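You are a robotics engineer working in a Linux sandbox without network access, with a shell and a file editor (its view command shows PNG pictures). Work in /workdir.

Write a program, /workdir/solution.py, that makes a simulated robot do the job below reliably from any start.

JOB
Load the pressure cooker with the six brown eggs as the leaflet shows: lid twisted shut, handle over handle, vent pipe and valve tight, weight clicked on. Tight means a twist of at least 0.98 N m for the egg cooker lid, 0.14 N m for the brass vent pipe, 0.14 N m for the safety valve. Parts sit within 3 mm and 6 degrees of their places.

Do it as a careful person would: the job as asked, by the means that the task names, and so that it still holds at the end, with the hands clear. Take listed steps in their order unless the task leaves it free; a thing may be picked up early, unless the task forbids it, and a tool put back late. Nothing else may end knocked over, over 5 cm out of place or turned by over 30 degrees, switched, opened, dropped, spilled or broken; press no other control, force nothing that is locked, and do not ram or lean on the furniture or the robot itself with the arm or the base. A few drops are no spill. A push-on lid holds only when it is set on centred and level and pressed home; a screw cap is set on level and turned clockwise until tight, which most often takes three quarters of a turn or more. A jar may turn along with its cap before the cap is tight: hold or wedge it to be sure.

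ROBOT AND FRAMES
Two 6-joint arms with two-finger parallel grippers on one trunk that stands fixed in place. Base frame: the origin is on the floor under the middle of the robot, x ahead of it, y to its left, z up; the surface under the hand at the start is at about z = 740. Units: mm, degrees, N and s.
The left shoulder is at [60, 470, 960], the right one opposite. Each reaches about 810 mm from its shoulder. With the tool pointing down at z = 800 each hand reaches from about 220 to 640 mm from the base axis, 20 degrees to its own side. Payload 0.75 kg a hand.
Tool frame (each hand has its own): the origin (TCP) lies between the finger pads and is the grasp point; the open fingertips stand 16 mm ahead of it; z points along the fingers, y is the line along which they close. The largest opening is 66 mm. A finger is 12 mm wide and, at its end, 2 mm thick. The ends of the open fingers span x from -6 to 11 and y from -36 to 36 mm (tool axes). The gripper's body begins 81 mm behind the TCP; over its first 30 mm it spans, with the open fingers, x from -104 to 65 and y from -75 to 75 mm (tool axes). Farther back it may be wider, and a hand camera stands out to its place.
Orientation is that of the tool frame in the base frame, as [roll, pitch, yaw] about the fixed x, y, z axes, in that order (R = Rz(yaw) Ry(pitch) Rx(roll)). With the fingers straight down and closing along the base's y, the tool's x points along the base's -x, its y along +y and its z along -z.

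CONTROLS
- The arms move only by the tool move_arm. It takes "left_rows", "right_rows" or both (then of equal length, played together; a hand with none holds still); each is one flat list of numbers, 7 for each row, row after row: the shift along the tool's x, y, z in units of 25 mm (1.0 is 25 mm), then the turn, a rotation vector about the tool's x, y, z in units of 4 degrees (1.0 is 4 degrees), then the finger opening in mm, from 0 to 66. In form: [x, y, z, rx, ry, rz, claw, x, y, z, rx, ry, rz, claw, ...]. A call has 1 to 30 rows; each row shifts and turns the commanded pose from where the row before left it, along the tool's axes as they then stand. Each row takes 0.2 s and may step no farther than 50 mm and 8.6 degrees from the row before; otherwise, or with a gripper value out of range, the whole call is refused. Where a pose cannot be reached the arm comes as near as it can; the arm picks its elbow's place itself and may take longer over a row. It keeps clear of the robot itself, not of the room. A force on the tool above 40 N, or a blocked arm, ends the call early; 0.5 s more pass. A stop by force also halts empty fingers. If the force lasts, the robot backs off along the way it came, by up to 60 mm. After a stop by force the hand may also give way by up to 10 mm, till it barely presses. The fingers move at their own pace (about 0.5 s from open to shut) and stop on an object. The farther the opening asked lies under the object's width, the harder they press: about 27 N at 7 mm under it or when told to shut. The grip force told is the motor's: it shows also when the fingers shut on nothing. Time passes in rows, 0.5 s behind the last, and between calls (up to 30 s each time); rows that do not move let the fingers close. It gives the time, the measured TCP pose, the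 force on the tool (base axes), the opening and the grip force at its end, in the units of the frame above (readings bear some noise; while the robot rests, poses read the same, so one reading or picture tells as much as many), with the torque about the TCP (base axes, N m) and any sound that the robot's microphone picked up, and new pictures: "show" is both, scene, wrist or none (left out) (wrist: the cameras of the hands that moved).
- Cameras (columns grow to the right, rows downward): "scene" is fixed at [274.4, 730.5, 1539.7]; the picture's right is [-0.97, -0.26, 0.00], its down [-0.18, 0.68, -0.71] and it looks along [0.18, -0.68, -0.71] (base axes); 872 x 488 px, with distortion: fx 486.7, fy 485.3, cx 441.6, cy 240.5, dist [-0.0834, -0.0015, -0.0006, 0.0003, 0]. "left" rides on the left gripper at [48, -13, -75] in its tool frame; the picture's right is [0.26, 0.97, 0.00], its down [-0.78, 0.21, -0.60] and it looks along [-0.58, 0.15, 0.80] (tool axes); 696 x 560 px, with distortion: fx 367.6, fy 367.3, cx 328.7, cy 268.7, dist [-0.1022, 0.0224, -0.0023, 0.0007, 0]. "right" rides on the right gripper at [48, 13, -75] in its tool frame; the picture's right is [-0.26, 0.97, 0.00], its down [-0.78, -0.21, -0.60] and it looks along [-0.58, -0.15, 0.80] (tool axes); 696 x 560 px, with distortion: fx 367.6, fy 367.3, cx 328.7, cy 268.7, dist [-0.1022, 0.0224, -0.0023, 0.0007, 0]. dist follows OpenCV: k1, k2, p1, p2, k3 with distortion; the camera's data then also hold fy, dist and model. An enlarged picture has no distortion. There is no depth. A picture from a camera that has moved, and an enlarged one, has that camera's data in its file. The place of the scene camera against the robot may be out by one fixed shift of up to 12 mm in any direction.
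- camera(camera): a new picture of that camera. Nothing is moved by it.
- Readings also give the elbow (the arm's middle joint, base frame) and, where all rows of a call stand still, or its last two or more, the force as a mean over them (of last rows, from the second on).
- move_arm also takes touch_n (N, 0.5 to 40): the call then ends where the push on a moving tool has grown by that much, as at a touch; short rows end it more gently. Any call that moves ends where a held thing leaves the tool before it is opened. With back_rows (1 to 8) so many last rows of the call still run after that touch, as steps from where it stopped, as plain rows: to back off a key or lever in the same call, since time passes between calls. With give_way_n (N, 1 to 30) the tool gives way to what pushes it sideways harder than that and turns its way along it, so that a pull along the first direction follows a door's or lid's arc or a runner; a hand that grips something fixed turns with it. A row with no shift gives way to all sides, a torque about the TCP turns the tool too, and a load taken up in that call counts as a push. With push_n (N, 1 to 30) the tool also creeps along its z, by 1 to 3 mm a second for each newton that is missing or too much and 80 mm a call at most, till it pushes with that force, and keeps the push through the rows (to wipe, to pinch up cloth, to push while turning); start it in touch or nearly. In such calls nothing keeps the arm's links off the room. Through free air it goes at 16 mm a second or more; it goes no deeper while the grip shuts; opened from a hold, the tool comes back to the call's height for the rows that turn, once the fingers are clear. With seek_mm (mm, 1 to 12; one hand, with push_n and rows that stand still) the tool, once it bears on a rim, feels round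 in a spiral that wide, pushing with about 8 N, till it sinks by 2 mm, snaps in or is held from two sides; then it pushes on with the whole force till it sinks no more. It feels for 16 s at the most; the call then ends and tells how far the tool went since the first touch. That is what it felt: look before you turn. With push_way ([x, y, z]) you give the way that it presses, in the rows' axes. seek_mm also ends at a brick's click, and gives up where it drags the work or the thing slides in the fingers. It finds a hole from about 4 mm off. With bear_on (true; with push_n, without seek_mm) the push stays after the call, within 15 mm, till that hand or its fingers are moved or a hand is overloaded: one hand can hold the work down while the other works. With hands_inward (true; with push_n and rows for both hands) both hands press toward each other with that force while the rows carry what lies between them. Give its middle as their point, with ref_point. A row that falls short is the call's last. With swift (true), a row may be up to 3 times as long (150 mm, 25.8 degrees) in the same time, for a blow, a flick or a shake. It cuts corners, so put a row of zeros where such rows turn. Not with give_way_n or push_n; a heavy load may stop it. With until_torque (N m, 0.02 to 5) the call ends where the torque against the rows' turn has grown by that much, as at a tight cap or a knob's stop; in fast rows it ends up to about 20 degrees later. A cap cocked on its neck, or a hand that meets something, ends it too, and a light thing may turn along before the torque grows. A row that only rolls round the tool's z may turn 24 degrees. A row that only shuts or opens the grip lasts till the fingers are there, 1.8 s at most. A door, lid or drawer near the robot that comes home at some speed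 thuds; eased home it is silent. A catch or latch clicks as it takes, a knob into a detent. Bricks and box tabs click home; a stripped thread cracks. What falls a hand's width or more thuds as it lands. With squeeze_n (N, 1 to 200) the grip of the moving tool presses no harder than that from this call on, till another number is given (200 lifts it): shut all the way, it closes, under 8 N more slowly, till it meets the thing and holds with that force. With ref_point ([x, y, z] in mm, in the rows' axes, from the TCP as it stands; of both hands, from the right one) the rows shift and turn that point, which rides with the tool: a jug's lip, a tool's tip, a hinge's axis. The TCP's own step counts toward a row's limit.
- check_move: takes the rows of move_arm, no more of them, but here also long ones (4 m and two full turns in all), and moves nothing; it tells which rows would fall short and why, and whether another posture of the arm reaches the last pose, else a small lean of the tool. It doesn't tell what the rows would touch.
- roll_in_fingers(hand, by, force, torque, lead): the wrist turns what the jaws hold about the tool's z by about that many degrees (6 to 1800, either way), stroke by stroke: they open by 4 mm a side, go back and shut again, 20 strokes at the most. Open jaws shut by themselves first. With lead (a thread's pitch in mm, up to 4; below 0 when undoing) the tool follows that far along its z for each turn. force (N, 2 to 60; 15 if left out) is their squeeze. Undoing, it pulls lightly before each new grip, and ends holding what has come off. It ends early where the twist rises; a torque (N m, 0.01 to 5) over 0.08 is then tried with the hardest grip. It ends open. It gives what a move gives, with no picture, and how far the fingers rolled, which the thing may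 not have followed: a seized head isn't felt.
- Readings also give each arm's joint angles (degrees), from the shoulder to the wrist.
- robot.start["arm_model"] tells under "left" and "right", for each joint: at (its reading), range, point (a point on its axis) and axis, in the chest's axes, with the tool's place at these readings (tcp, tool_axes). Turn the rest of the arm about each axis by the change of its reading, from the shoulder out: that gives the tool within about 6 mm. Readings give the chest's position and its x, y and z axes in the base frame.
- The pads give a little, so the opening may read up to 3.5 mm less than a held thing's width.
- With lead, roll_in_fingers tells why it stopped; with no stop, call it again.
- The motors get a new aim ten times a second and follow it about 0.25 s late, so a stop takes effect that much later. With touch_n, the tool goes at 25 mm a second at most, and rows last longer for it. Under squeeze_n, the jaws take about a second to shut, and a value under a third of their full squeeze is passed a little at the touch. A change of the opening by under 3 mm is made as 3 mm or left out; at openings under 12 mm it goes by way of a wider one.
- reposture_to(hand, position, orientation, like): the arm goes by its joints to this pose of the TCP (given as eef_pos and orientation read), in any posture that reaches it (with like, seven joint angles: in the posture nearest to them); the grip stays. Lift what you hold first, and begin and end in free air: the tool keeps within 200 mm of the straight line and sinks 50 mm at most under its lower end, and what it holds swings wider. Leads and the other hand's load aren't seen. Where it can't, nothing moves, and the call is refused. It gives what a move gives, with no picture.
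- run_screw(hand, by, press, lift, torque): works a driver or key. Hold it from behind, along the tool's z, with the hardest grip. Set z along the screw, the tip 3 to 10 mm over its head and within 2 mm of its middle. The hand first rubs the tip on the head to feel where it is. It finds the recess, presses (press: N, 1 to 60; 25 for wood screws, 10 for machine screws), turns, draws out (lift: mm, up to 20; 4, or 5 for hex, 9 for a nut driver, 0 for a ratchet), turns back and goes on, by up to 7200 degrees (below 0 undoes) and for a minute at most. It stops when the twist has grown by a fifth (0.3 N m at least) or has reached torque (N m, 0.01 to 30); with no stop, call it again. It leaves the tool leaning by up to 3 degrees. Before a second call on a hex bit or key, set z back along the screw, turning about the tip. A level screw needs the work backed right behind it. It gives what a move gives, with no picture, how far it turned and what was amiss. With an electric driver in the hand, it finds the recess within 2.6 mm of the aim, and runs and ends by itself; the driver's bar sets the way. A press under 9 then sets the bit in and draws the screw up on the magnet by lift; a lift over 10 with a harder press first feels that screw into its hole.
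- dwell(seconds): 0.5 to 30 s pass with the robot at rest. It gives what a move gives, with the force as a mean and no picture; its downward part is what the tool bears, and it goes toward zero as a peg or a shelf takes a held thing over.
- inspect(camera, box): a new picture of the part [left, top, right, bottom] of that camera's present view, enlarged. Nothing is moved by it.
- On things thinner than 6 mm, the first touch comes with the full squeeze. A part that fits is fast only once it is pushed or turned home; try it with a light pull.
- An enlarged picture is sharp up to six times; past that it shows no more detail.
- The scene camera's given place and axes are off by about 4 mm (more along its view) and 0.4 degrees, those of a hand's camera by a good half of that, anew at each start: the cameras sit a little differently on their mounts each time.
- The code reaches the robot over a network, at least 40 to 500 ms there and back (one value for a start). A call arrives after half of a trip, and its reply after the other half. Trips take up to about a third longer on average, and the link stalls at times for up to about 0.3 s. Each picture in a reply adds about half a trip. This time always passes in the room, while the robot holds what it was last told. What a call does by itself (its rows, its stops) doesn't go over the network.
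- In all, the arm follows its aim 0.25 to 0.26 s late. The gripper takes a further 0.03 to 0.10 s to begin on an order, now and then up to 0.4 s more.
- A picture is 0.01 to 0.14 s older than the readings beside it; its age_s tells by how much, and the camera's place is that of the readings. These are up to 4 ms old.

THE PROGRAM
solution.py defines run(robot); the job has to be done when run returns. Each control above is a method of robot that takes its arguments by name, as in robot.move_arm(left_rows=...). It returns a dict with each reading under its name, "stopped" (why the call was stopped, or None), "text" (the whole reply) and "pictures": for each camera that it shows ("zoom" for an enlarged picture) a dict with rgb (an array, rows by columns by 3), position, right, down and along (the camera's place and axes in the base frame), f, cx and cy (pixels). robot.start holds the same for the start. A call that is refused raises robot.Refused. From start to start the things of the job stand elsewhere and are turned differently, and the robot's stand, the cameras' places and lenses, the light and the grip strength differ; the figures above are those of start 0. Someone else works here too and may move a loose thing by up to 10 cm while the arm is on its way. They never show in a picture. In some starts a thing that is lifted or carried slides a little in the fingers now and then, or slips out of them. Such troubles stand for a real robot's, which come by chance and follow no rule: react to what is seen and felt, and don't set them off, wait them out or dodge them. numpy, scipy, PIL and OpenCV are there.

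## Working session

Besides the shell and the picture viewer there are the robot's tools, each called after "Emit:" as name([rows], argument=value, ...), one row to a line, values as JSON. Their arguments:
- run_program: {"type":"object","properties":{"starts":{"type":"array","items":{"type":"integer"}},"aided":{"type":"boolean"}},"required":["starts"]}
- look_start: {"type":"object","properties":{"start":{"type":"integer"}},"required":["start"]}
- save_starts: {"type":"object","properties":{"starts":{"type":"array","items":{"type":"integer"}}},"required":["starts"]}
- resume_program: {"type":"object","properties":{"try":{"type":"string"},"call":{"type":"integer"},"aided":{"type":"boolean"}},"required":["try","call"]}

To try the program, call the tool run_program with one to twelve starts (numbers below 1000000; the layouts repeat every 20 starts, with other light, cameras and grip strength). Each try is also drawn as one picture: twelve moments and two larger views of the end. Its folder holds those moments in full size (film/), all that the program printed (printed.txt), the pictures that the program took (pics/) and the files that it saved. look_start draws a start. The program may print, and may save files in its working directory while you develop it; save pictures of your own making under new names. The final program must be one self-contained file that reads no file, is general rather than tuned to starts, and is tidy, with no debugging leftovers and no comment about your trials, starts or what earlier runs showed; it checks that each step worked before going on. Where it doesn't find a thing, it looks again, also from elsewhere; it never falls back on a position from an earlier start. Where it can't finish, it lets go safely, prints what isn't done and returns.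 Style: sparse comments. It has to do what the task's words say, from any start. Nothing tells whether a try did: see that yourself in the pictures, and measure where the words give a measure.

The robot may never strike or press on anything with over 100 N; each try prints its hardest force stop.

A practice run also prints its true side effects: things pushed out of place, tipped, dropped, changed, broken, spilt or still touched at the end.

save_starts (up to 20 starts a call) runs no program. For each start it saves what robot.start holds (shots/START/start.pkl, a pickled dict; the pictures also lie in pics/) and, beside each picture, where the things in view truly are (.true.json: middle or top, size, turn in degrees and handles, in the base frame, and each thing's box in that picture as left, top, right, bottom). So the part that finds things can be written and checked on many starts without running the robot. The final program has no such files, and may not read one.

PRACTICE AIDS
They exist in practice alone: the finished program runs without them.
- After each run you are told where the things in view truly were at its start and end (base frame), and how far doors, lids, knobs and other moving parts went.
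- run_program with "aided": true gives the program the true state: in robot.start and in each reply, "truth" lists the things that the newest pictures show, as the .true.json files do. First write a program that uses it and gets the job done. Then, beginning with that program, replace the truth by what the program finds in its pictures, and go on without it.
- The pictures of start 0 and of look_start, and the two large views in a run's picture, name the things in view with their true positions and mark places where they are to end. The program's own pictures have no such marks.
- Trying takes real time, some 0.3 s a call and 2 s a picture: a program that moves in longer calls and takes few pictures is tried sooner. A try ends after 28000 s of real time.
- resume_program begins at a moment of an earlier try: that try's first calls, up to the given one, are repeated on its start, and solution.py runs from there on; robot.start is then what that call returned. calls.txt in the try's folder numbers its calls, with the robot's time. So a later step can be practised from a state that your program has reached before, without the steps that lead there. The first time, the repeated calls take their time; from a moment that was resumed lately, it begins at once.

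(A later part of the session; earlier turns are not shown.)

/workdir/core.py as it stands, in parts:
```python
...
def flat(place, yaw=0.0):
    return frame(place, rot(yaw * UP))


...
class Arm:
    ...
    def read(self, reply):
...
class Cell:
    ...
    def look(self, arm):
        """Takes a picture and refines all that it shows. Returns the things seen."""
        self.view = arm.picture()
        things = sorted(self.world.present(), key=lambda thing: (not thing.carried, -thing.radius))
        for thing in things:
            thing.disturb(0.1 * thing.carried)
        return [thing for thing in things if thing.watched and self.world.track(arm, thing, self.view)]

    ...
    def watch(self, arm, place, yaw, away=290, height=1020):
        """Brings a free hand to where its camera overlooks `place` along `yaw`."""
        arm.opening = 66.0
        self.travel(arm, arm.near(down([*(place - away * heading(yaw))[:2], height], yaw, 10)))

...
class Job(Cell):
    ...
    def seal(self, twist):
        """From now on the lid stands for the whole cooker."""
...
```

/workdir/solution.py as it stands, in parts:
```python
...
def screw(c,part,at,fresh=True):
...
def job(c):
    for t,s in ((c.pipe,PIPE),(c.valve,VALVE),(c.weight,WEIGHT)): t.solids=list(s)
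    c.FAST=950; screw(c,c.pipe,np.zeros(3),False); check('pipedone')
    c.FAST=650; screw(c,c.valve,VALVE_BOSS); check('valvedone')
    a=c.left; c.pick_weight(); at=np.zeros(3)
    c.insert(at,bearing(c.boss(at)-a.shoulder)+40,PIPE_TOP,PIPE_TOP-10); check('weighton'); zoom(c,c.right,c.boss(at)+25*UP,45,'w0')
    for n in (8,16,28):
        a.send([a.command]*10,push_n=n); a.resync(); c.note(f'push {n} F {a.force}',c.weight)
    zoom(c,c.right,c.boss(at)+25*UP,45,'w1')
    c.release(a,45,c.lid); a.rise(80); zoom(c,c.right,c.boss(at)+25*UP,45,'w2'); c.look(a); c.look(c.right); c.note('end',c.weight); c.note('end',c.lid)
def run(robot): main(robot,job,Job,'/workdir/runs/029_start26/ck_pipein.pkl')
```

Emit:
resume_program(try="029_start26", call=552, aided=true)

```text
start 26: the program ran to its end; ended at 887 s after 1 calls; force stops 0; side effects: pc lid is still touched; picture: runs/030_start26/film.png
truly, at the start (base frame, mm): egg rack middle [570.0, -275.0, 797.0], turned -90.0 degrees; brown egg middle [433.0, -270.0, 785.0], turned -90.0 degrees; brown egg middle [433.0, -335.0, 785.0], turned -90.0 degrees; brown egg middle [433.0, -400.0, 785.0], turned -90.0 degrees; brown egg middle [371.0, -270.0, 785.0], turned -90.0 degrees; brown egg middle [371.0, -335.0, 785.0], turned -90.0 degrees; brown egg middle [371.0, -400.0, 785.0], turned -90.0 degrees; egg cooker lid middle [502.0, 237.0, 779.0], turned -55.0 degrees; brass vent pipe middle [380.0, 370.0, 777.0], turned -90.0 degrees; safety valve middle [380.0, 305.0, 768.0], turned -90.0 degrees; whistle weight middle [380.0, 240.0, 770.0], turned -90.0 degrees; egg cooker pot middle [508.0, -51.0, 802.0], turned -50.0 degrees; cooker parts board middle [500.0, -20.0, 754.0], turned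 -90.0 degrees
truly, at the end (base frame, mm): egg cooker lid middle [428.0, 17.0, 869.0], turned -11.0 degrees; brass vent pipe middle [368.0, 339.0, 762.0], turned 21.0 degrees; safety valve middle [380.0, 305.0, 768.0], turned -90.0 degrees; whistle weight middle [380.0, 240.0, 770.0], turned -90.0 degrees; egg cooker pot middle [428.0, 27.0, 802.0], turned -14.0 degrees; cooker parts board middle [500.0, -20.0, 754.0], turned -90.0 degrees
^^^^^
  File "solution.py", line 8, in screw
    a.roll(300,until_torque=.2); c.note('first',part)
    ~~~~~~^^^^^^^^^^^^^^^^^^^^^
  File "/workdir/dbg.py", line 146, in roll
    flush(); q=a.q[5]; ok=_roll(a,deg,*r,**k); cmd=a.solve(a.command,a.q)
                          ~~~~~^^^^^^^^^^^^^^
  File "/workdir/core.py", line 852, in roll
    return self.send([self.command @ flat([0, 0, 0], angle * (k + 1) / rows) for k in range(rows)], **options)
           ~~~~~~~~~^^^^^^^^^^^^^^^^^^^^^^^^^^^^^^^^^^^^^^^^^^^^^^^^^^^^^^^^^^^^^^^^^^^^^^^^^^^^^^^^^^^^^^^^^^
  File "/workdir/core.py", line 764, in send
    raise Mishap(f'the {self.load.name} slipped out')
core.Mishap: the vent pipe slipped out

calls 553 looks 84 cpu 0 wall 9
```

```bash
cd /workdir; tail -45 runs/030_start26/calls.txt | tr '\n' ';' | cut -c1-2500; echo; tail -45 runs/029_start26/calls.txt | head -0; grep -n "^5[1-5][0-9] " runs/029_start26/calls.txt | cut -d: -f2 | tr '\n' ';'; ls runs/030_start26 runs/030_start26/film; cat runs/030_start26/log.txt | head -20
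```

```text
509 819.3 s camera;510 820.0 s camera;511 822.0 s move_arm;512 824.2 s move_arm;513 824.7 s camera;514 826.1 s camera;515 826.9 s camera;516 827.8 s camera;517 829.6 s move_arm;518 831.8 s move_arm;519 832.4 s camera;520 835.1 s move_arm;521 836.5 s move_arm;522 837.1 s camera;523 839.3 s move_arm;524 839.9 s camera;525 841.9 s move_arm;526 843.3 s move_arm;527 844.7 s move_arm;528 846.2 s move_arm;529 847.8 s move_arm;530 849.2 s move_arm;531 850.6 s move_arm;532 852.1 s move_arm;533 852.7 s camera;534 855.2 s move_arm;535 855.9 s camera;536 856.9 s camera;537 860.7 s move_arm;538 865.3 s move_arm;539 865.9 s camera;540 868.3 s move_arm;541 868.8 s camera;542 870.0 s camera;543 870.9 s camera;544 872.5 s move_arm;545 874.1 s move_arm;546 875.7 s move_arm;547 876.2 s camera;548 877.7 s move_arm;549 879.3 s move_arm;550 880.5 s move_arm;551 881.7 s move_arm;552 882.2 s camera;553 886.4 s move_arm;

510 820.0 s camera;511 822.0 s move_arm;512 824.2 s move_arm;513 824.7 s camera;514 826.1 s camera;515 826.9 s camera;516 827.8 s camera;517 829.6 s move_arm;518 831.8 s move_arm;519 832.4 s camera;520 835.1 s move_arm;521 836.5 s move_arm;522 837.1 s camera;523 839.3 s move_arm;524 839.9 s camera;525 841.9 s move_arm;526 843.3 s move_arm;527 844.7 s move_arm;528 846.2 s move_arm;529 847.8 s move_arm;530 849.2 s move_arm;531 850.6 s move_arm;532 852.1 s move_arm;533 852.7 s camera;534 855.2 s move_arm;535 855.9 s camera;536 856.9 s camera;537 860.0 s move_arm;538 864.7 s move_arm;539 865.2 s camera;540 867.6 s move_arm;541 868.2 s camera;542 869.3 s camera;543 870.2 s camera;544 871.9 s move_arm;545 873.5 s move_arm;546 875.0 s move_arm;547 875.5 s camera;548 877.0 s move_arm;549 878.5 s move_arm;550 879.7 s move_arm;551 881.0 s move_arm;552 881.5 s camera;553 882.3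 s camera;554 883.1 s inspect;555 884.6 s move_arm;556 888.5 s move_arm;557 889.0 s camera;558 890.9 s move_arm;559 891.5 s camera;runs/030_start26:
calls.txt
film
film.png
jl.pkl
log.txt
pics
printed.txt
solution.py

runs/030_start26/film:
00_826s.png
01_826s.png
02_870s.png
03_870s.png
04_870s.png
05_870s.png
06_882s.png
07_882s.png
08_882s.png
09_882s.png
10_887s.png
11_887s.png
^^^^^
  File "solution.py", line 8, in screw
    a.roll(300,until_torque=.2); c.note('first',part)
    ~~~~~~^^^^^^^^^^^^^^^^^^^^^
  File "/workdir/dbg.py", line 146, in roll
    flush(); q=a.q[5]; ok=_roll(a,deg,*r,**k); cmd=a.solve(a.command,a.q)
                          ~~~~~^^^^^^^^^^^^^^
  File "/workdir/core.py", line 852, in roll
    return self.send([self.command @ flat([0, 0, 0], angle * (k + 1) / rows) for k in range(rows)], **options)
           ~~~~~~~~~^^^^^^^^^^^^^^^^^^^^^^^^^^^^^^^^^^^^^^^^^^^^^^^^^^^^^^^^^^^^^^^^^^^^^^^^^^^^^^^^^^^^^^^^^^
  File "/workdir/core.py", line 764, in send
    raise Mishap(f'the {self.load.name} slipped out')
core.Mishap: the vent pipe slipped out

calls 553 looks 84 cpu 0 wall 9
```

View /workdir/runs/030_start26/film.png

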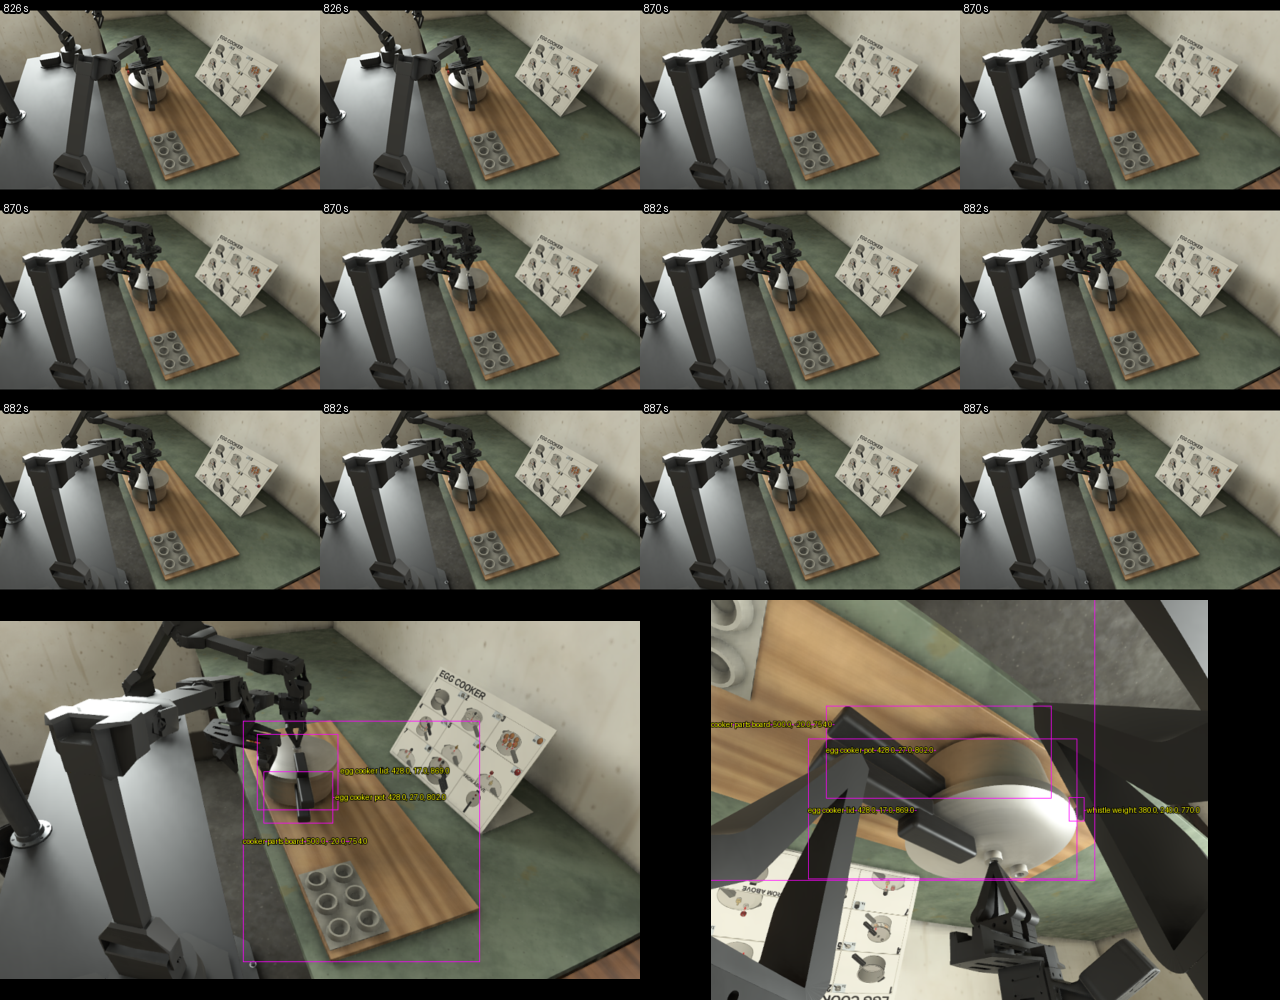

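```bash
cd /workdir
python3 - <<'EOF'
s=open('/workdir/solution.py').read()
s=s.replace("    c.FAST=950; screw(c,c.pipe,np.zeros(3),False)","""    for t in c.world.things: t.watched=True
    c.pot.put(flat(c.pot.place,256),1,1); c.lid.put(flat([439.6,69.3,842],259),1,1); c.seal(3); c.look(c.right)
    c.watch(c.right,c.lid.place+40*UP,c.lid.yaw+150,230,960); c.look(c.right); c.bias=[]
    c.FAST=950; screw(c,c.pipe,np.zeros(3))""").replace("029_start26/ck_pipein","026_start26/ck_tight")
open('/workdir/solution.py','w').write(s)
EOF
```

```text
(no output)
```

Emit:
resume_program(try="026_start26", call=515, aided=true)

```text
start 26: the program ran to its end; ended at 1258 s after 255 calls; force stops 0; side effects: none; picture: runs/031_start26/film.png
truly, at the start (base frame, mm): egg rack middle [570.0, -275.0, 797.0], turned -90.0 degrees; brown egg middle [433.0, -270.0, 785.0], turned -90.0 degrees; brown egg middle [433.0, -335.0, 785.0], turned -90.0 degrees; brown egg middle [433.0, -400.0, 785.0], turned -90.0 degrees; brown egg middle [371.0, -270.0, 785.0], turned -90.0 degrees; brown egg middle [371.0, -335.0, 785.0], turned -90.0 degrees; brown egg middle [371.0, -400.0, 785.0], turned -90.0 degrees; egg cooker lid middle [502.0, 237.0, 779.0], turned -55.0 degrees; brass vent pipe middle [380.0, 370.0, 777.0], turned -90.0 degrees; safety valve middle [380.0, 305.0, 768.0], turned -90.0 degrees; whistle weight middle [380.0, 240.0, 770.0], turned -90.0 degrees; egg cooker pot middle [508.0, -51.0, 802.0], turned -50.0 degrees; cooker parts board middle [500.0, -20.0, 754.0], turned -90.0 degrees
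truly, at the end (base frame, mm): egg cooker lid middle [390.0, 49.0, 869.0], turned -26.0 degrees; brass vent pipe middle [416.0, 102.0, 893.0], turned 0.0 degrees; safety valve middle [441.0, 154.0, 884.0], turned -11.0 degrees; whistle weight middle [416.0, 102.0, 910.0], turned 139.0 degrees; egg cooker pot middle [393.0, 59.0, 802.0], turned -28.0 degrees; cooker parts board middle [500.0, -20.0, 754.0], turned -90.0 degrees
calls 770 looks 106 cpu 12 wall 677
```

```bash
cd /workdir; grep -v "^ *\[[0-9]*\] l fingers 0 {} " runs/031_start26/log.txt | awk '/checkpoint pipein/{f=1} f' | grep -v "inspect\|^  look" | cut -c1-215 | head -150
```

```text
== checkpoint pipein call 555
   [558] roll 300 () {'until_torque': 0.2} ok True turned 299.9 q5 -150.7 lag5 -0.52 M [0.26, -0.05, 0.06] F [ 2.9 -4.8  6.9] gap 22.7 grip 32.8 at [441.8  72.2 902.6] t 891.1
   NOTE first: vent pipe est [440.9  72.4 882. ] yaw 165.3 tilt 0.2 [-0.2  0.1] | true [439.  74. 883.] yaw 0 tilt 0 z [875.0, 917.0] 
   [560] l n1 at [440.4  73.8 902.9] lag [ 1.4 -1.5  7.7 -0.2 -0.5  0.3] F [ -3.9   2.8 -12.5] M [-0.16, -0.13, 0.03] gap 22.7 supp -14.3
fast True
   NOTE pulled: vent pipe est [439.   74.6 882.1] yaw 165.0 tilt 0.5 [ 0.5 -0.2] | true [437.  76. 883.] yaw 0 tilt 0 z [875.0, 917.0] 
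   [563] l fingers 36 {} gap 35.6 force 0.0 at [440.4  74.4 903.1]
   [564] roll -300 () {} ok True turned -299.5 q5 148.3 lag5 0.56 M [0.07, 0.04, -0.06] F [ 0.8 -0.9 -0.9] gap 35.6 grip 0.1 at [439.9  74.  902.9] t 902.1
     lid 0.65/6/146 [439.6  74.5 842. ] 259.5; safety valve 0.54/1/70 [384.1 303.4 764. ] 59.8; vent pipe 0.78/12/80 [438.3  75.6 880.9]
   [566] l n2 at [437.9  76.1 898.8] lag [ 0.1  0.6  0.2 -0.1 -0.  -0.2] F [ 10.8 -10.8  -0.2] M [0.04, 0.15, 0.05] gap 35.6
tips [ 0.6 -0.2 17.9] 2.24002334050067
   [568] l fingers 0 {'squeeze_n': 200} gap 22.7 force 33.4 at [438.7  76.1 898.2]
   [570] roll 300 (23,) {'until_torque': 0.2} ok True turned 299.7 q5 -151.0 lag5 -0.42 M [0.33, 0.11, 0.11] F [ 8.2 -7.9  2.9] gap 22.7 grip 33.3 at [435.9  77.  897.3] t 914.2
   NOTE turn: vent pipe est [438.3  75.6 880.9] yaw 166.6 tilt 0.1 [0.1 0. ] | true [435.  79. 882.] yaw 0 tilt 0 z [874.0, 916.0] 
   [573] l fingers 36 {} gap 35.6 force 0.1 at [436.1  77.4 897.3]
   [574] roll -300 () {} ok True turned -299.6 q5 148.3 lag5 0.53 M [0.09, 0.08, -0.07] F [ 2.  -3.1  0.7] gap 35.6 grip 0.0 at [436.   76.3 900.9] t 921.9
     lid 0.82/4/140 [437.4  76.8 842.1] 259.2; safety valve 0.59/2/70 [384.2 303.4 763.9] 59.8; vent pipe 0.73/8/80 [436.3  77.4 880.7]
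   [576] l n1 at [435.3  79.1 899.6] lag [ 0.7 -0.5 -0.5 -0.   0.  -0.1] F [ 10.6 -11.2   0. ] M [0.06, 0.08, 0.06] gap 35.6
tips [ 1.9 -0.5 18.8] 2.985120544924598
   [578] l fingers 0 {'squeeze_n': 200} gap 22.7 force 33.7 at [435.2  80.4 898.9]
   [580] roll 300 (23,) {'until_torque': 0.2} ok True turned 299.5 q5 -151.3 lag5 -0.54 M [0.16, 0.06, 0.08] F [-0.8 -0.3 -0.4] gap 22.7 grip 32.7 at [432.6  80.7 897.9] t 932.5
   NOTE turn: vent pipe est [436.3  77.4 880.7] yaw 166.1 tilt 0.1 [0.1 0. ] | true [434.  82. 881.] yaw 0 tilt 0 z [873.0, 915.0] 
   [583] l fingers 36 {} gap 35.6 force 0.1 at [432.9  81.1 898. ]
   [584] roll -300 () {} ok True turned -299.6 q5 148.0 lag5 0.58 M [-0.09, -0.05, -0.06] F [-2.8  3.2 -1.7] gap 35.6 grip 0.1 at [433.   80.4 899.3] t 940.3
     lid 0.72/5/137 [437.3  79.4 842.1] 258.9; safety valve 0.61/2/61 [384.2 303.4 763.9] 59.8; vent pipe 0.76/5/83 [436.5  80.2 880.5]
   [586] l n1 at [437.9  81.9 898.4] lag [-1.7 -0.5  0.6  0.2 -0.2  0.1] F [10.  -9.2 -0.3] M [0.04, 0.04, 0.07] gap 35.6
   [587] l n1 at [435.2  80.5 898.6] lag [ 1.   0.9  0.5 -0.1 -0.   0.2] F [ 8.3 -8.2 -1.9] M [-0.1, 0.0, -0.07] gap 35.6
   [588] l n1 at [435.1  81.2 898.4] lag [1.1 0.2 0.7 0.  0.2 0. ] F [ 4.9 -5.  -0.9] M [-0.08, -0.07, -0.07] gap 35.6
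   [589] l n1 at [436.   81.5 900.5] lag [ 0.2 -0.1 -1.4  0.2  0.1 -0.2] F [-8.4  7.8 -0.6] M [0.01, -0.03, -0.01] gap 35.6
tips [ 1.3 -0.1 20. ] 3.8729269793612957
   [591] l fingers 0 {'squeeze_n': 200} gap 22.5 force 33.0 at [435.7  81.7 900.5]
   [594] move_arm {'until_torque': 0.2} | stopped in row 11 (left hand): the torque grew by the amount asked; the commanded pose is now the measured one | stopped in row 11 (left hand): the torque grew by the amount
   [594] roll 300 (5,) {'until_torque': 0.2} ok False turned 195.5 q5 -47.7 lag5 0.00 M [-0.11, 0.03, -0.15] F [-0.2  0.7  0.2] gap 22.1 grip 33.2 at [434.2  79.1 899.9] t 963.4
   NOTE turn: vent pipe est [436.5  80.2 880.5] yaw 165.6 tilt 0.1 [0.1 0. ] | true [432.  85. 880.] yaw 0 tilt 0 z [872.0, 914.0] 
   NOTE stopped: vent pipe est [436.5  80.2 880.5] yaw 165.6 tilt 0.1 [0.1 0. ] | true [432.  85. 880.] yaw 0 tilt 0 z [872.0, 914.0] 
== checkpoint pipestop call 596
   [598] roll -1 () {} ok True turned -0.9 q5 -46.8 lag5 0.07 M [0.15, 0.07, -0.2] F [ 5.  -4.1  1.1] gap 22.1 grip 33.4 at [434.2  79.  899.9] t 967.2
   [599] move_arm {'until_torque': 0.2} | stopped in row 4 (left hand): the torque grew by the amount asked; the commanded pose is now the measured one | stopped in row 4 (left hand): the torque grew by the amount a
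   [599] roll 8 (1,) {'until_torque': 0.2} ok False turned 0.6 q5 -47.3 lag5 0.00 M [-0.1, 0.01, -0.17] F [-0.6  0.3  0.8] gap 22.1 grip 33.1 at [434.2  78.8 899.9] t 969.0
   NOTE hard 0.2: vent pipe est [436.5  80.2 880.5] yaw 165.6 tilt 0.1 [0.1 0. ] | true [432.  85. 880.] yaw 0 tilt 0 z [872.0, 914.0] 
   [601] roll -1 () {} ok True turned -0.8 q5 -46.6 lag5 0.24 M [-0.07, 0.0, -0.21] F [-0.8  0.2 -0.4] gap 22.1 grip 33.0 at [434.2  78.9 899.9] t 971.0
   [602] move_arm {'until_torque': 0.3} | stopped in row 4 (left hand): the torque grew by the amount asked; the commanded pose is now the measured one | stopped in row 4 (left hand): the torque grew by the amount a
   [602] roll 8 (1,) {'until_torque': 0.3} ok False turned 1.3 q5 -47.9 lag5 0.00 M [-0.17, 0.02, -0.03] F [ 0.6 -0.6  0.4] gap 22.1 grip 32.7 at [434.2  78.7 899.9] t 973.0
   NOTE hard 0.3: vent pipe est [436.5  80.2 880.5] yaw 165.6 tilt 0.1 [0.1 0. ] | true [432.  85. 880.] yaw 0 tilt 0 z [872.0, 914.0] 
   [604] roll -1 () {} ok True turned -0.7 q5 -47.2 lag5 0.34 M [0.04, 0.11, -0.15] F [ 2.3 -1.7  1. ] gap 22.1 grip 32.9 at [434.2  78.8 899.9] t 975.0
   [605] roll 8 (1,) {'until_torque': 0.45} ok True turned 6.4 q5 -53.6 lag5 -1.30 M [-0.16, -0.07, 0.41] F [-2.   1.4 -0.2] gap 22.5 grip 33.0 at [433.8  78.7 899.9] t 979.0
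   NOTE hard 0.45: vent pipe est [436.5  80.2 880.5] yaw 165.6 tilt 0.1 [0.1 0. ] | true [432.  85. 880.] yaw 0 tilt 0 z [872.0, 914.0] 
   NOTE hard: lid est [437.   79.6 842.1] yaw 258.9 tilt 0.2 [ 0.1 -0.1] | true [432.2  84.6 842. ] yaw 260 tilt 0 z [842.0, 896.0] 
   [609] l fingers 40 {} gap 40.5 force 0.1 at [434.   77.9 899.9]
   [610] l n5 at [434.9  78.2 980.9] lag [-0.8 -0.4 -1.   0.1  0.3 -0.2] F [-10.1  10.6  -4. ] M [-0.09, -0.01, 0.0] gap 40.5
     lid 0.80/10/146 [436.7  80.1 842. ] 259.2; vent pipe 0.76/4/70 [436.   81.2 879.8]
== checkpoint pipedone call 612
   [613] l n17 at [382.3 304.2 956.1] lag [ 1.9 -0.1 -5.6  0.5  0.5  0. ] F [ 6.7 -3.9  1.9] M [-0.01, 0.11, -0.06] gap 66.1
   [614] l n3 at [382.8 303.7 866.6] lag [ 1.9 -0.2  2.2  0.  -0.4 -0.1] F [ 0.7 -0.1  2.3] M [0.03, 0.03, -0.07] gap 66.1
     weight 0.76/2/66 [383.7 238.4 751.8]; safety valve 0.88/0/70 [384.  303.4 763.9] 59.8
   [616] l n3 at [384.6 303.4 828.6] lag [ 0.2  0.   0.3  0.  -0.3 -0.4] F [ 1.1 -1.1  2.8] M [0.09, 0.05, 0.03] gap 39.1
     weight 0.85/1/81 [383.7 238.5 751.8]; safety valve 0.88/0/70 [384.  303.4 763.9] 59.8
   [618] l n2 at [385.1 303.  820.7] lag [-0.4  0.4  0.7  0.3  0.2  0.3] F [ 0.1 -0.3  2.7] M [-0.02, 0.1, 0.11] gap 39.1 supp -0.3
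   [619] l n2 at [384.7 303.1 812.7] lag [0.  0.3 1.2 0.2 0.2 0.3] F [ 0.1 -0.2  2.8] M [0.01, 0.06, 0.0] gap 39.1 supp 0.0
   [620] l n2 at [383.8 303.6 805.7] lag [ 0.9 -0.2  0.6  0.  -0.2  0.1] F [-0.2  0.   2.3] M [0.01, -0.01, -0.07] gap 39.1 supp -0.5
   [621] l n2 at [384.9 302.9 799.8] lag [-0.1  0.5 -0.9  0.1 -0.   0.1] F [0.9 0.5 2.3] M [0.05, 0.06, -0.04] gap 39.1 supp -0.5
   [622] l n3 at [385.  302.2 791.6] lag [-0.2  1.2 -0.2  0.1  0.1  0.1] F [1.6 0.  2.5] M [0.04, 0.11, -0.08] gap 39.1 supp -0.3
   [623] l n2 at [385.5 301.7 783.7] lag [-0.8  1.6  0.2  0.2  0.1  0.1] F [1.4 0.5 3. ] M [0.01, 0.05, 0.05] gap 39.1 supp 0.2
   [624] l fingers 0 {'squeeze_n': 200} gap 25.6 force 32.9 at [385.3 302.5 783.3]
   NOTE gripped: safety valve est [384.  303.4 763.9] yaw 359.8 tilt 0.1 [-0.  -0.1] | true [380. 304. 764.] yaw 270 tilt 0 z [756.0, 780.0] 
   [627] l n5 at [385.3 303.9 822.9] lag [ 0.2 -1.4  0.4 -0.4  0.  -0.2] F [ 0.6  0.5 -5.1] M [-0.08, -0.04, -0.03] gap 25.6
     safety valve 0.87/1/69 [ 1.3  0.1 20.5] 59.5 t0.7; weight 0.80/1/82 [383.7 238.4 751.8]
   NOTE lifted: safety valve est [384.3 304.1 802.6] yaw 0.6 tilt 0.6 [ 0.4 -0.4] | true [380. 305. 804.] yaw 270 tilt 0 z [796.0, 820.0] 
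   [630] l n11 at [386.3 305.7 948.7] lag [-0.7 -1.9  0.7  0.1  0.2  0.3] F [-0.1 -0.7 -5.2] M [0.03, -0.08, 0.03] gap 24.7
   [631] l n19 at [445.  138.2 956.5] lag [ 2.4  0.7  1.  -0.5  0.1 -0.3] F [-8.5  7.6 -2.2] M [-0.01, -0.1, -0.08] gap 24.7
     safety valve 0.78/21/66 [ 0.7  0.3 21.5] 13.3 t0.6; lid 0.87/1/100 [435.2  83.  842.1] 260.5; vent pipe 0.71/2/70 [434.8  83.6 879.9]
   [633] l n5 at [446.9 142.  928.6] lag [-1.9 -0.8  2.  -0.7 -0.2 -0.1] F [ 9.5 -7.6 -0.4] M [0.12, 0.05, 0.06] gap 24.7
     safety valve 0.76/0/66 [ 0.7  0.2 21.4] 13.8 t0.6; lid 0.88/0/92 [435.5  82.9 842. ] 260.6; vent pipe 0.61/1/66 [434.9  83.5 879.9]
   NOTE over: safety valve est [447.  141.4 907.3] yaw 95.8 tilt 0.8 [ 0.1 -0.8] | true [444. 143. 908.] yaw 5 tilt 0 z [900.0, 925.0] 
   NOTE over: lid est [435.5  82.8 842. ] yaw 260.6 tilt 0.2 [ 0.2 -0.1] | true [432.2  84.6 842. ] yaw 260 tilt 0 z [842.0, 896.0] 
   [637] l n2 at [445.4 141.3 922.5] lag [-0.5  0.1  0.7  0.1 -0.4 -0. ] F [10.  -8.1 -0.1] M [0.09, 0.05, 0.09] gap 24.7 supp -1.5
   [638] l n2 at [445.5 142.6 917.8] lag [-0.5 -1.2  0.   0.2  0.1  0. ] F [ 9.1 -7.1 -0.2] M [0.01, 0.11, -0.06] gap 24.7 supp -1.0
   [639] l n2 at [444.5 142.  911.6] lag [ 0.4 -0.6  0.8 -0.1  0.1 -0.1] F [1.9 0.4 3. ] M [0.06, 0.04, -0.1] gap 24.7 supp 2.2
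   NOTE boss [445.2 140.4 879.1]: safety valve est [444.8 141.1 890.3] yaw 95.7 tilt 0.2 [-0.1 -0.1] | true [442. 142. 891.] yaw 5 tilt 0 z [883.0, 908.0] 
   [641] l n1 at [444.7 141.7 908.8] lag [ 0.2 -0.3 -0.1 -0.1  0.1 -0.1] F [ 1.2 -1.4  2.9] M [0.04, 0.08, -0.04] gap 24.7 supp 2.1
   [642] l n1 at [444.1 141.7 904.8] lag [ 0.8 -0.3  0.9 -0.3 -0.2 -0.1] F [-1.8  1.5  3. ] M [0.08, 0.04, 0.02] gap 24.7 supp 2.2
   [643] l n1 at [444.2 141.6 904.8] lag [ 0.7 -0.2 -2.  -0.3 -0.2 -0. ] F [-5.   4.2  4.8] M [0.14, 0.07, 0.07] gap 24.7 supp 4.0
   NOTE in: safety valve est [444.4 140.8 883.4] yaw 95.7 tilt 0.4 [ 0.2 -0.3] | true [442. 142. 885.] yaw 5 tilt 0 z [877.0, 901.0] 
== checkpoint alvein call 644
   [646] roll 300 () {'until_torque': 0.2} ok True turned 299.7 q5 -150.8 lag5 -0.67 M [-0.04, 0.06, 0.08] F [-1.1  1.4  4.4] gap 22.1 grip 32.6 at [444.9 140.2 903. ] t 1043.3
   NOTE first: safety valve est [445.7 139.7 881.6] yaw 156.1 tilt 0.7 [0.3 0.7] | true [442. 142. 883.] yaw 49 tilt 0 z [875.0, 899.0] 
   [648] l n1 at [442.1 141.8 904.6] lag [ 2.9 -1.6  6.2 -0.5 -0.9  0.4] F [ -7.3   4.8 -13. ] M [0.13, -0.14, 0.08] gap 22.1 supp -13.8
fast True
   NOTE pulled: safety valve est [443.7 141.4 883.5] yaw 155.7 tilt 1.1 [1.  0.3] | true [441. 144. 884.] yaw 50 tilt 1 z [876.0, 901.0] 
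   [651] l fingers 36 {} gap 36.2 force 0.0 at [444.  142.9 903.3]
   [652] roll -300 () {} ok True turned -299.6 q5 148.4 lag5 0.51 M [0.11, 0.03, -0.08] F [ 1.1 -1.   0.3] gap 36.2 grip 0.1 at [443.7 142.2 905.4] t 1054.0
     lid 0.82/5/99 [434.1  85.9 842. ] 260.8; safety valve 0.84/11/88 [443.5 143.5 882.4] 18.9; vent pipe 0.60/2/81 [433.9  86.1 880. ]
   [654] l n2 at [444.  143.9 900. ] lag [-0.8  0.7 -0.9  0.2  0.2 -0.3] F [ 9.1 -8.6 -1.4] M [0.02, 0.11, 0.08] gap 36.2
   [655] l n1 at [444.5 144.3 900.1] lag [-1.3  0.3 -1.   0.1  0.3  0. ] F [ 6.8 -6.   1.3] M [0.01, 0.11, 0.08] gap 36.2
   [656] l n1 at [444.2 144.7 899.7] lag [-1.  -0.1 -0.6 -0.   0.1  0.1] F [ 6.5 -5.5 -1.2] M [-0.1, -0.07, 0.02] gap 36.2
   [657] l n1 at [442.7 144.9 898. ] lag [ 0.5 -0.3  1.1  0.2  0.1 -0.1] F [ 9.1 -7.9 -0.7] M [0.1, 0.05, -0.09] gap 36.2
tips [ 1.6 -0.4 15.6] 1.4314323036120413
   [659] l fingers 0 {'squeeze_n': 200} gap 22.1 force 33.1 at [442.8 145.7 898.9]
   [661] roll 300 (23,) {'until_torque': 0.2} ok True turned 299.0 q5 -150.6 lag5 -0.89 M [-0.09, -0.18, 0.13] F [-6.9  5.   0.1] gap 22.1 grip 33.2 at [442.  145.5 897.7] t 1068.4
   NOTE turn: safety valve est [443.6 143.4 882.4] yaw 138.9 tilt 0.2 [-0.2  0. ] | true [442. 148. 882.] yaw 110 tilt 0 z [874.0, 898.0] 
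   [664] l fingers 36 {} gap 36.2 force 0.1 at [441.3 146.2 898. ]
   [665] roll -300 () {} ok True turned -299.4 q5 148.6 lag5 0.94 M [0.02, -0.08, -0.07] F [ 0.1 -0.2  0.2] gap 36.2 grip 0.0 at [442.1 145.8 898.3] t 1075.6
     lid 0.84/3/95 [435.2  87.7 842. ] 260.2; safety valve 0.83/8/93 [444.8 145.5 881.4] 18.9; vent pipe 0.63/1/80 [434.9  88.1 880.1]
   [667] l n1 at [443.4 146.7 898.8] lag [ 1.  -0.1  0.2 -0.3 -0.1 -0.4] F [-4.6  3.8 -1.4] M [0.07, 0.03, 0.03] gap 36.2
tips [ 1.7 -0.9 17.5] 2.2883081652776127
   [669] l fingers 0 {'squeeze_n': 200} gap 22.1 force 32.8 at [443.6 147.1 899.4]
   [673] roll 300 (5,) {'until_torque': 0.2} ok True turned 299.6 q5 -151.2 lag5 -0.21 M [0.07, -0.19, 0.09] F [-0.9  0.6 -0.6] gap 22.1 grip 33.2 at [442.1 147.6 898.6] t 1099.4
   NOTE turn: safety valve est [444.8 145.5 881.3] yaw 138.9 tilt 0.2 [-0.2  0. ] | true [441. 149. 881.] yaw 170 tilt 0 z [873.0, 897.0] 
   [676] l fingers 36 {} gap 36.2 force 0.1 at [442.5 147.4 898.6]
   [677] roll -300 () {} ok True turned -299.5 q5 148.2 lag5 0.58 M [-0.01, 0.0, -0.09] F [-1.3  1.8 -1. ] gap 36.2 grip 0.1 at [441.2 148.3 898.3] t 1107.2
     lid 0.85/3/93 [434.1  89.9 842. ] 260.6; safety valve 0.79/7/92 [443.5 147.7 880.7] 19.0; vent pipe 0.65/1/79 [433.9  90.3 880.2]
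   [679] l n1 at [442.4 149.3 899.5] lag [ 0.7 -0.5 -0.5 -0.1 -0.   0.3] F [ 8.1 -8.1 -0.4] M [0.1, 0.06, 0.04] gap 36.2
tips [ 1.9 -0.6 18.9] 3.0108464468821694
   [681] l fingers 0 {'squeeze_n': 200} gap 22.3 force 33.4 at [442.4 150.8 900. ]
   [684] move_arm {'until_torque': 0.2} | stopped in row 9 (left hand): the torque grew by the amount asked; the commanded pose is now the measured one | stopped in row 9 (left hand): the torque grew by the amount a
   [684] roll 300 (5,) {'until_torque': 0.2} ok False turned 180.2 q5 -32.8 lag5 0.00 M [0.02, 0.11, -0.3] F [ 0.9  0.4 -0.3] gap 22.1 grip 32.7 at [443.9 148.8 899.2] t 1128.8
   NOTE turn: safety valve est [443.5 147.7 880.7] yaw 139.0 tilt 0.1 [-0.1  0. ] | true [439. 155. 880.] yaw 349 tilt 0 z [872.0, 896.0] 
   NOTE stopped: safety valve est [443.5 147.7 880.7] yaw 139.0 tilt 0.1 [-0.1  0. ] | true [439. 155. 880.] yaw 349 tilt 0 z [872.0, 896.0] 
== checkpoint alvestop call 686
   [688] roll -1 () {} ok True turned -1.1 q5 -31.7 lag5 -0.12 M [0.02, 0.13, -0.32] F [ 4.6 -1.9  2.8] gap 22.1 grip 32.8 at [444.1 148.7 899.1] t 1132.3
   [689] move_arm {'until_torque': 0.2} | stopped in row 5 (left hand): the torque grew by the amount asked; the commanded pose is now the measured one | stopped in row 5 (left hand): the torque grew by the amount a
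   [689] roll 8 (1,) {'until_torque': 0.2} ok False turned 1.3 q5 -33.0 lag5 0.00 M [0.03, 0.06, -0.01] F [-0.3  0.1 -0.5] gap 22.1 grip 32.7 at [444.  148.6 899.2] t 1134.2
   NOTE hard 0.2: safety valve est [443.5 147.7 880.7] yaw 139.0 tilt 0.1 [-0.1  0. ] | true [439. 155. 880.] yaw 349 tilt 0 z [872.0, 896.0] 
   [691] roll -1 () {} ok True turned -0.5 q5 -32.5 lag5 0.52 M [0.08, 0.12, -0.32] F [ 4.6 -2.9  1.2] gap 22.1 grip 33.3 at [444.1 148.6 899.1] t 1136.3
   [692] move_arm {'until_torque': 0.3} | stopped in row 5 (left hand): the torque grew by the amount asked; the commanded pose is now the measured one | stopped in row 5 (left hand): the torque grew by the amount a
   [692] roll 8 (1,) {'until_torque': 0.3} ok False turned 0.9 q5 -33.4 lag5 0.00 M [0.03, 0.02, 0.02] F [-0.5 -0.3  1.5] gap 22.3 grip 32.9 at [444.1 148.4 899.1] t 1138.3
   NOTE hard 0.3: safety valve est [443.5 147.7 880.7] yaw 139.0 tilt 0.1 [-0.1  0. ] | true [439. 155. 880.] yaw 349 tilt 0 z [872.0, 896.0] 
   [694] roll -1 () {} ok True turned -0.6 q5 -32.8 lag5 0.41 M [0.08, 0.14, -0.26] F [ 4.9 -3.1  2.3] gap 22.1 grip 32.9 at [444.1 148.4 899.1] t 1140.5
   [695] move_arm {'until_torque': 0.45} | stopped in row 5 (left hand): the torque grew by the amount asked; the commanded pose is now the measured one | stopped in row 5 (left hand): the torque grew by the amount 
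   [695] roll 8 (1,) {'until_torque': 0.45} ok False turned 1.4 q5 -34.2 lag5 0.00 M [0.08, 0.1, 0.08] F [-0.4  0.3  0.2] gap 22.3 grip 33.2 at [444.1 148.3 899.1] t 1142.6
   NOTE hard 0.45: safety valve est [443.5 147.7 880.7] yaw 139.0 tilt 0.1 [-0.1  0. ] | true [439. 155. 880.] yaw 349 tilt 0 z [872.0, 896.0] 
   NOTE hard: lid est [434.3  89.8 842. ] yaw 260.5 tilt 0.2 [ 0.2 -0.1] | true [414.6 102.6 842. ] yaw 244 tilt 0 z [842.0, 896.0] 
   [699] l fingers 40 {} gap 40.3 force 0.0 at [443.9 148.1 899. ]
   [700] l n5 at [444.9 149.  979.7] lag [-1.  -0.8 -0.7  0.1  0.4 -0.2] F [-0.2 -0.2 -4. ] M [-0.07, -0.06, 0.02] gap 40.3
     NO lid 0.09/2/88 [434.4  90.4 842. ] 260.5; safety valve 0.84/19/70 [443.2 149.9 880. ] 19.0; NO vent pipe 0.00/0/26 [433.7  92.2 880.1]
== checkpoint valvedone call 702
   [703] l n30 at [384.1 241.  952.7] lag [-1.1  0.6 -2.4  0.2  0.1  0.1] F [ 7.4 -4.7  0.2] M [0.08, 0.01, -0.09] gap 66.1
   [704] l n3 at [382.4 240.3 872.7] lag [ 0.9 -0.3  1.5 -0.1 -0.1 -0.4] F [ 1.2 -0.2  2.1] M [0.09, 0.01, -0.03] gap 66.1
     lid 0.90/21/57 [418.7  99.4 842. ] 263.6; weight 0.80/1/64 [383.7 238.4 751.7]
   [706] l n3 at [382.1 238.9 834.9] lag [ 1.2  1.  -0.6  0.1 -0.1  0.3] F [ 0.3 -1.   2.5] M [0.07, 0.03, 0.06] gap 43.0
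     lid 0.91/0/71 [417.8  99.9 842. ] 263.9; weight 0.77/2/76 [383.7 238.4 751.7]
   [708] l n2 at [382.9 239.4 826.8] lag [ 0.4  0.5  0.4  0.2 -0.   0.2] F [ 0.  -0.4  2.9] M [0.01, 0.06, -0.06] gap 43.0 supp 0.1
   [709] l n2 at [383.8 240.  819.5] lag [-0.5 -0.2  0.1  0.2  0.   0. ] F [ 0.8 -2.3  2.2] M [0.03, 0.08, -0.05] gap 43.0 supp -0.5
   [710] l n2 at [383.4 240.6 812. ] lag [-0.1 -0.8  0.   0.1  0.  -0.3] F [ 0.8 -0.6  2.3] M [0.04, 0.13, -0.04] gap 43.0 supp -0.2
   [711] l n2 at [383.1 239.8 803.7] lag [ 0.2 -0.   0.7 -0.1 -0.1 -0.1] F [-0.2  0.8  2.5] M [-0.01, 0.05, 0.03] gap 43.0 supp 0.0
   [712] l n2 at [382.3 239.6 796.2] lag [ 1.   0.2  0.6 -0.3 -0.3  0.1] F [-2.1  0.8  2.6] M [-0.01, 0.12, 0.06] gap 43.0 supp 0.0
   [713] l n2 at [384.3 239.1 793.2] lag [-1.   0.8 -3.9  0.1  0.1  0.5] F [-3.2  3.4 10.1] M [-0.67, -0.48, -0.11] gap 43.0 supp 7.5
   [714] l n4 at [385.8 238.8 844.7] lag [-1.5  0.3 -1.4  0.   0.4  0.3] F [-0.3 -0.6 -4. ] M [-0.08, -0.04, 0.1] gap 43.0
   [715] l n6 at [386.8 240.  948.9] lag [-1.  -1.2  2.2 -0.2 -0.1  0. ] F [-0.3  0.9 -3.9] M [-0.07, -0.03, 0.05] gap 66.1
   [716] l n3 at [382.1 239.9 953.1] lag [ 0.8 -0.2 -2.  -0.   0.2 -0.3] F [ 7.7 -3.1 -0.3] M [-0.02, -0.05, -0.09] gap 66.1
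```

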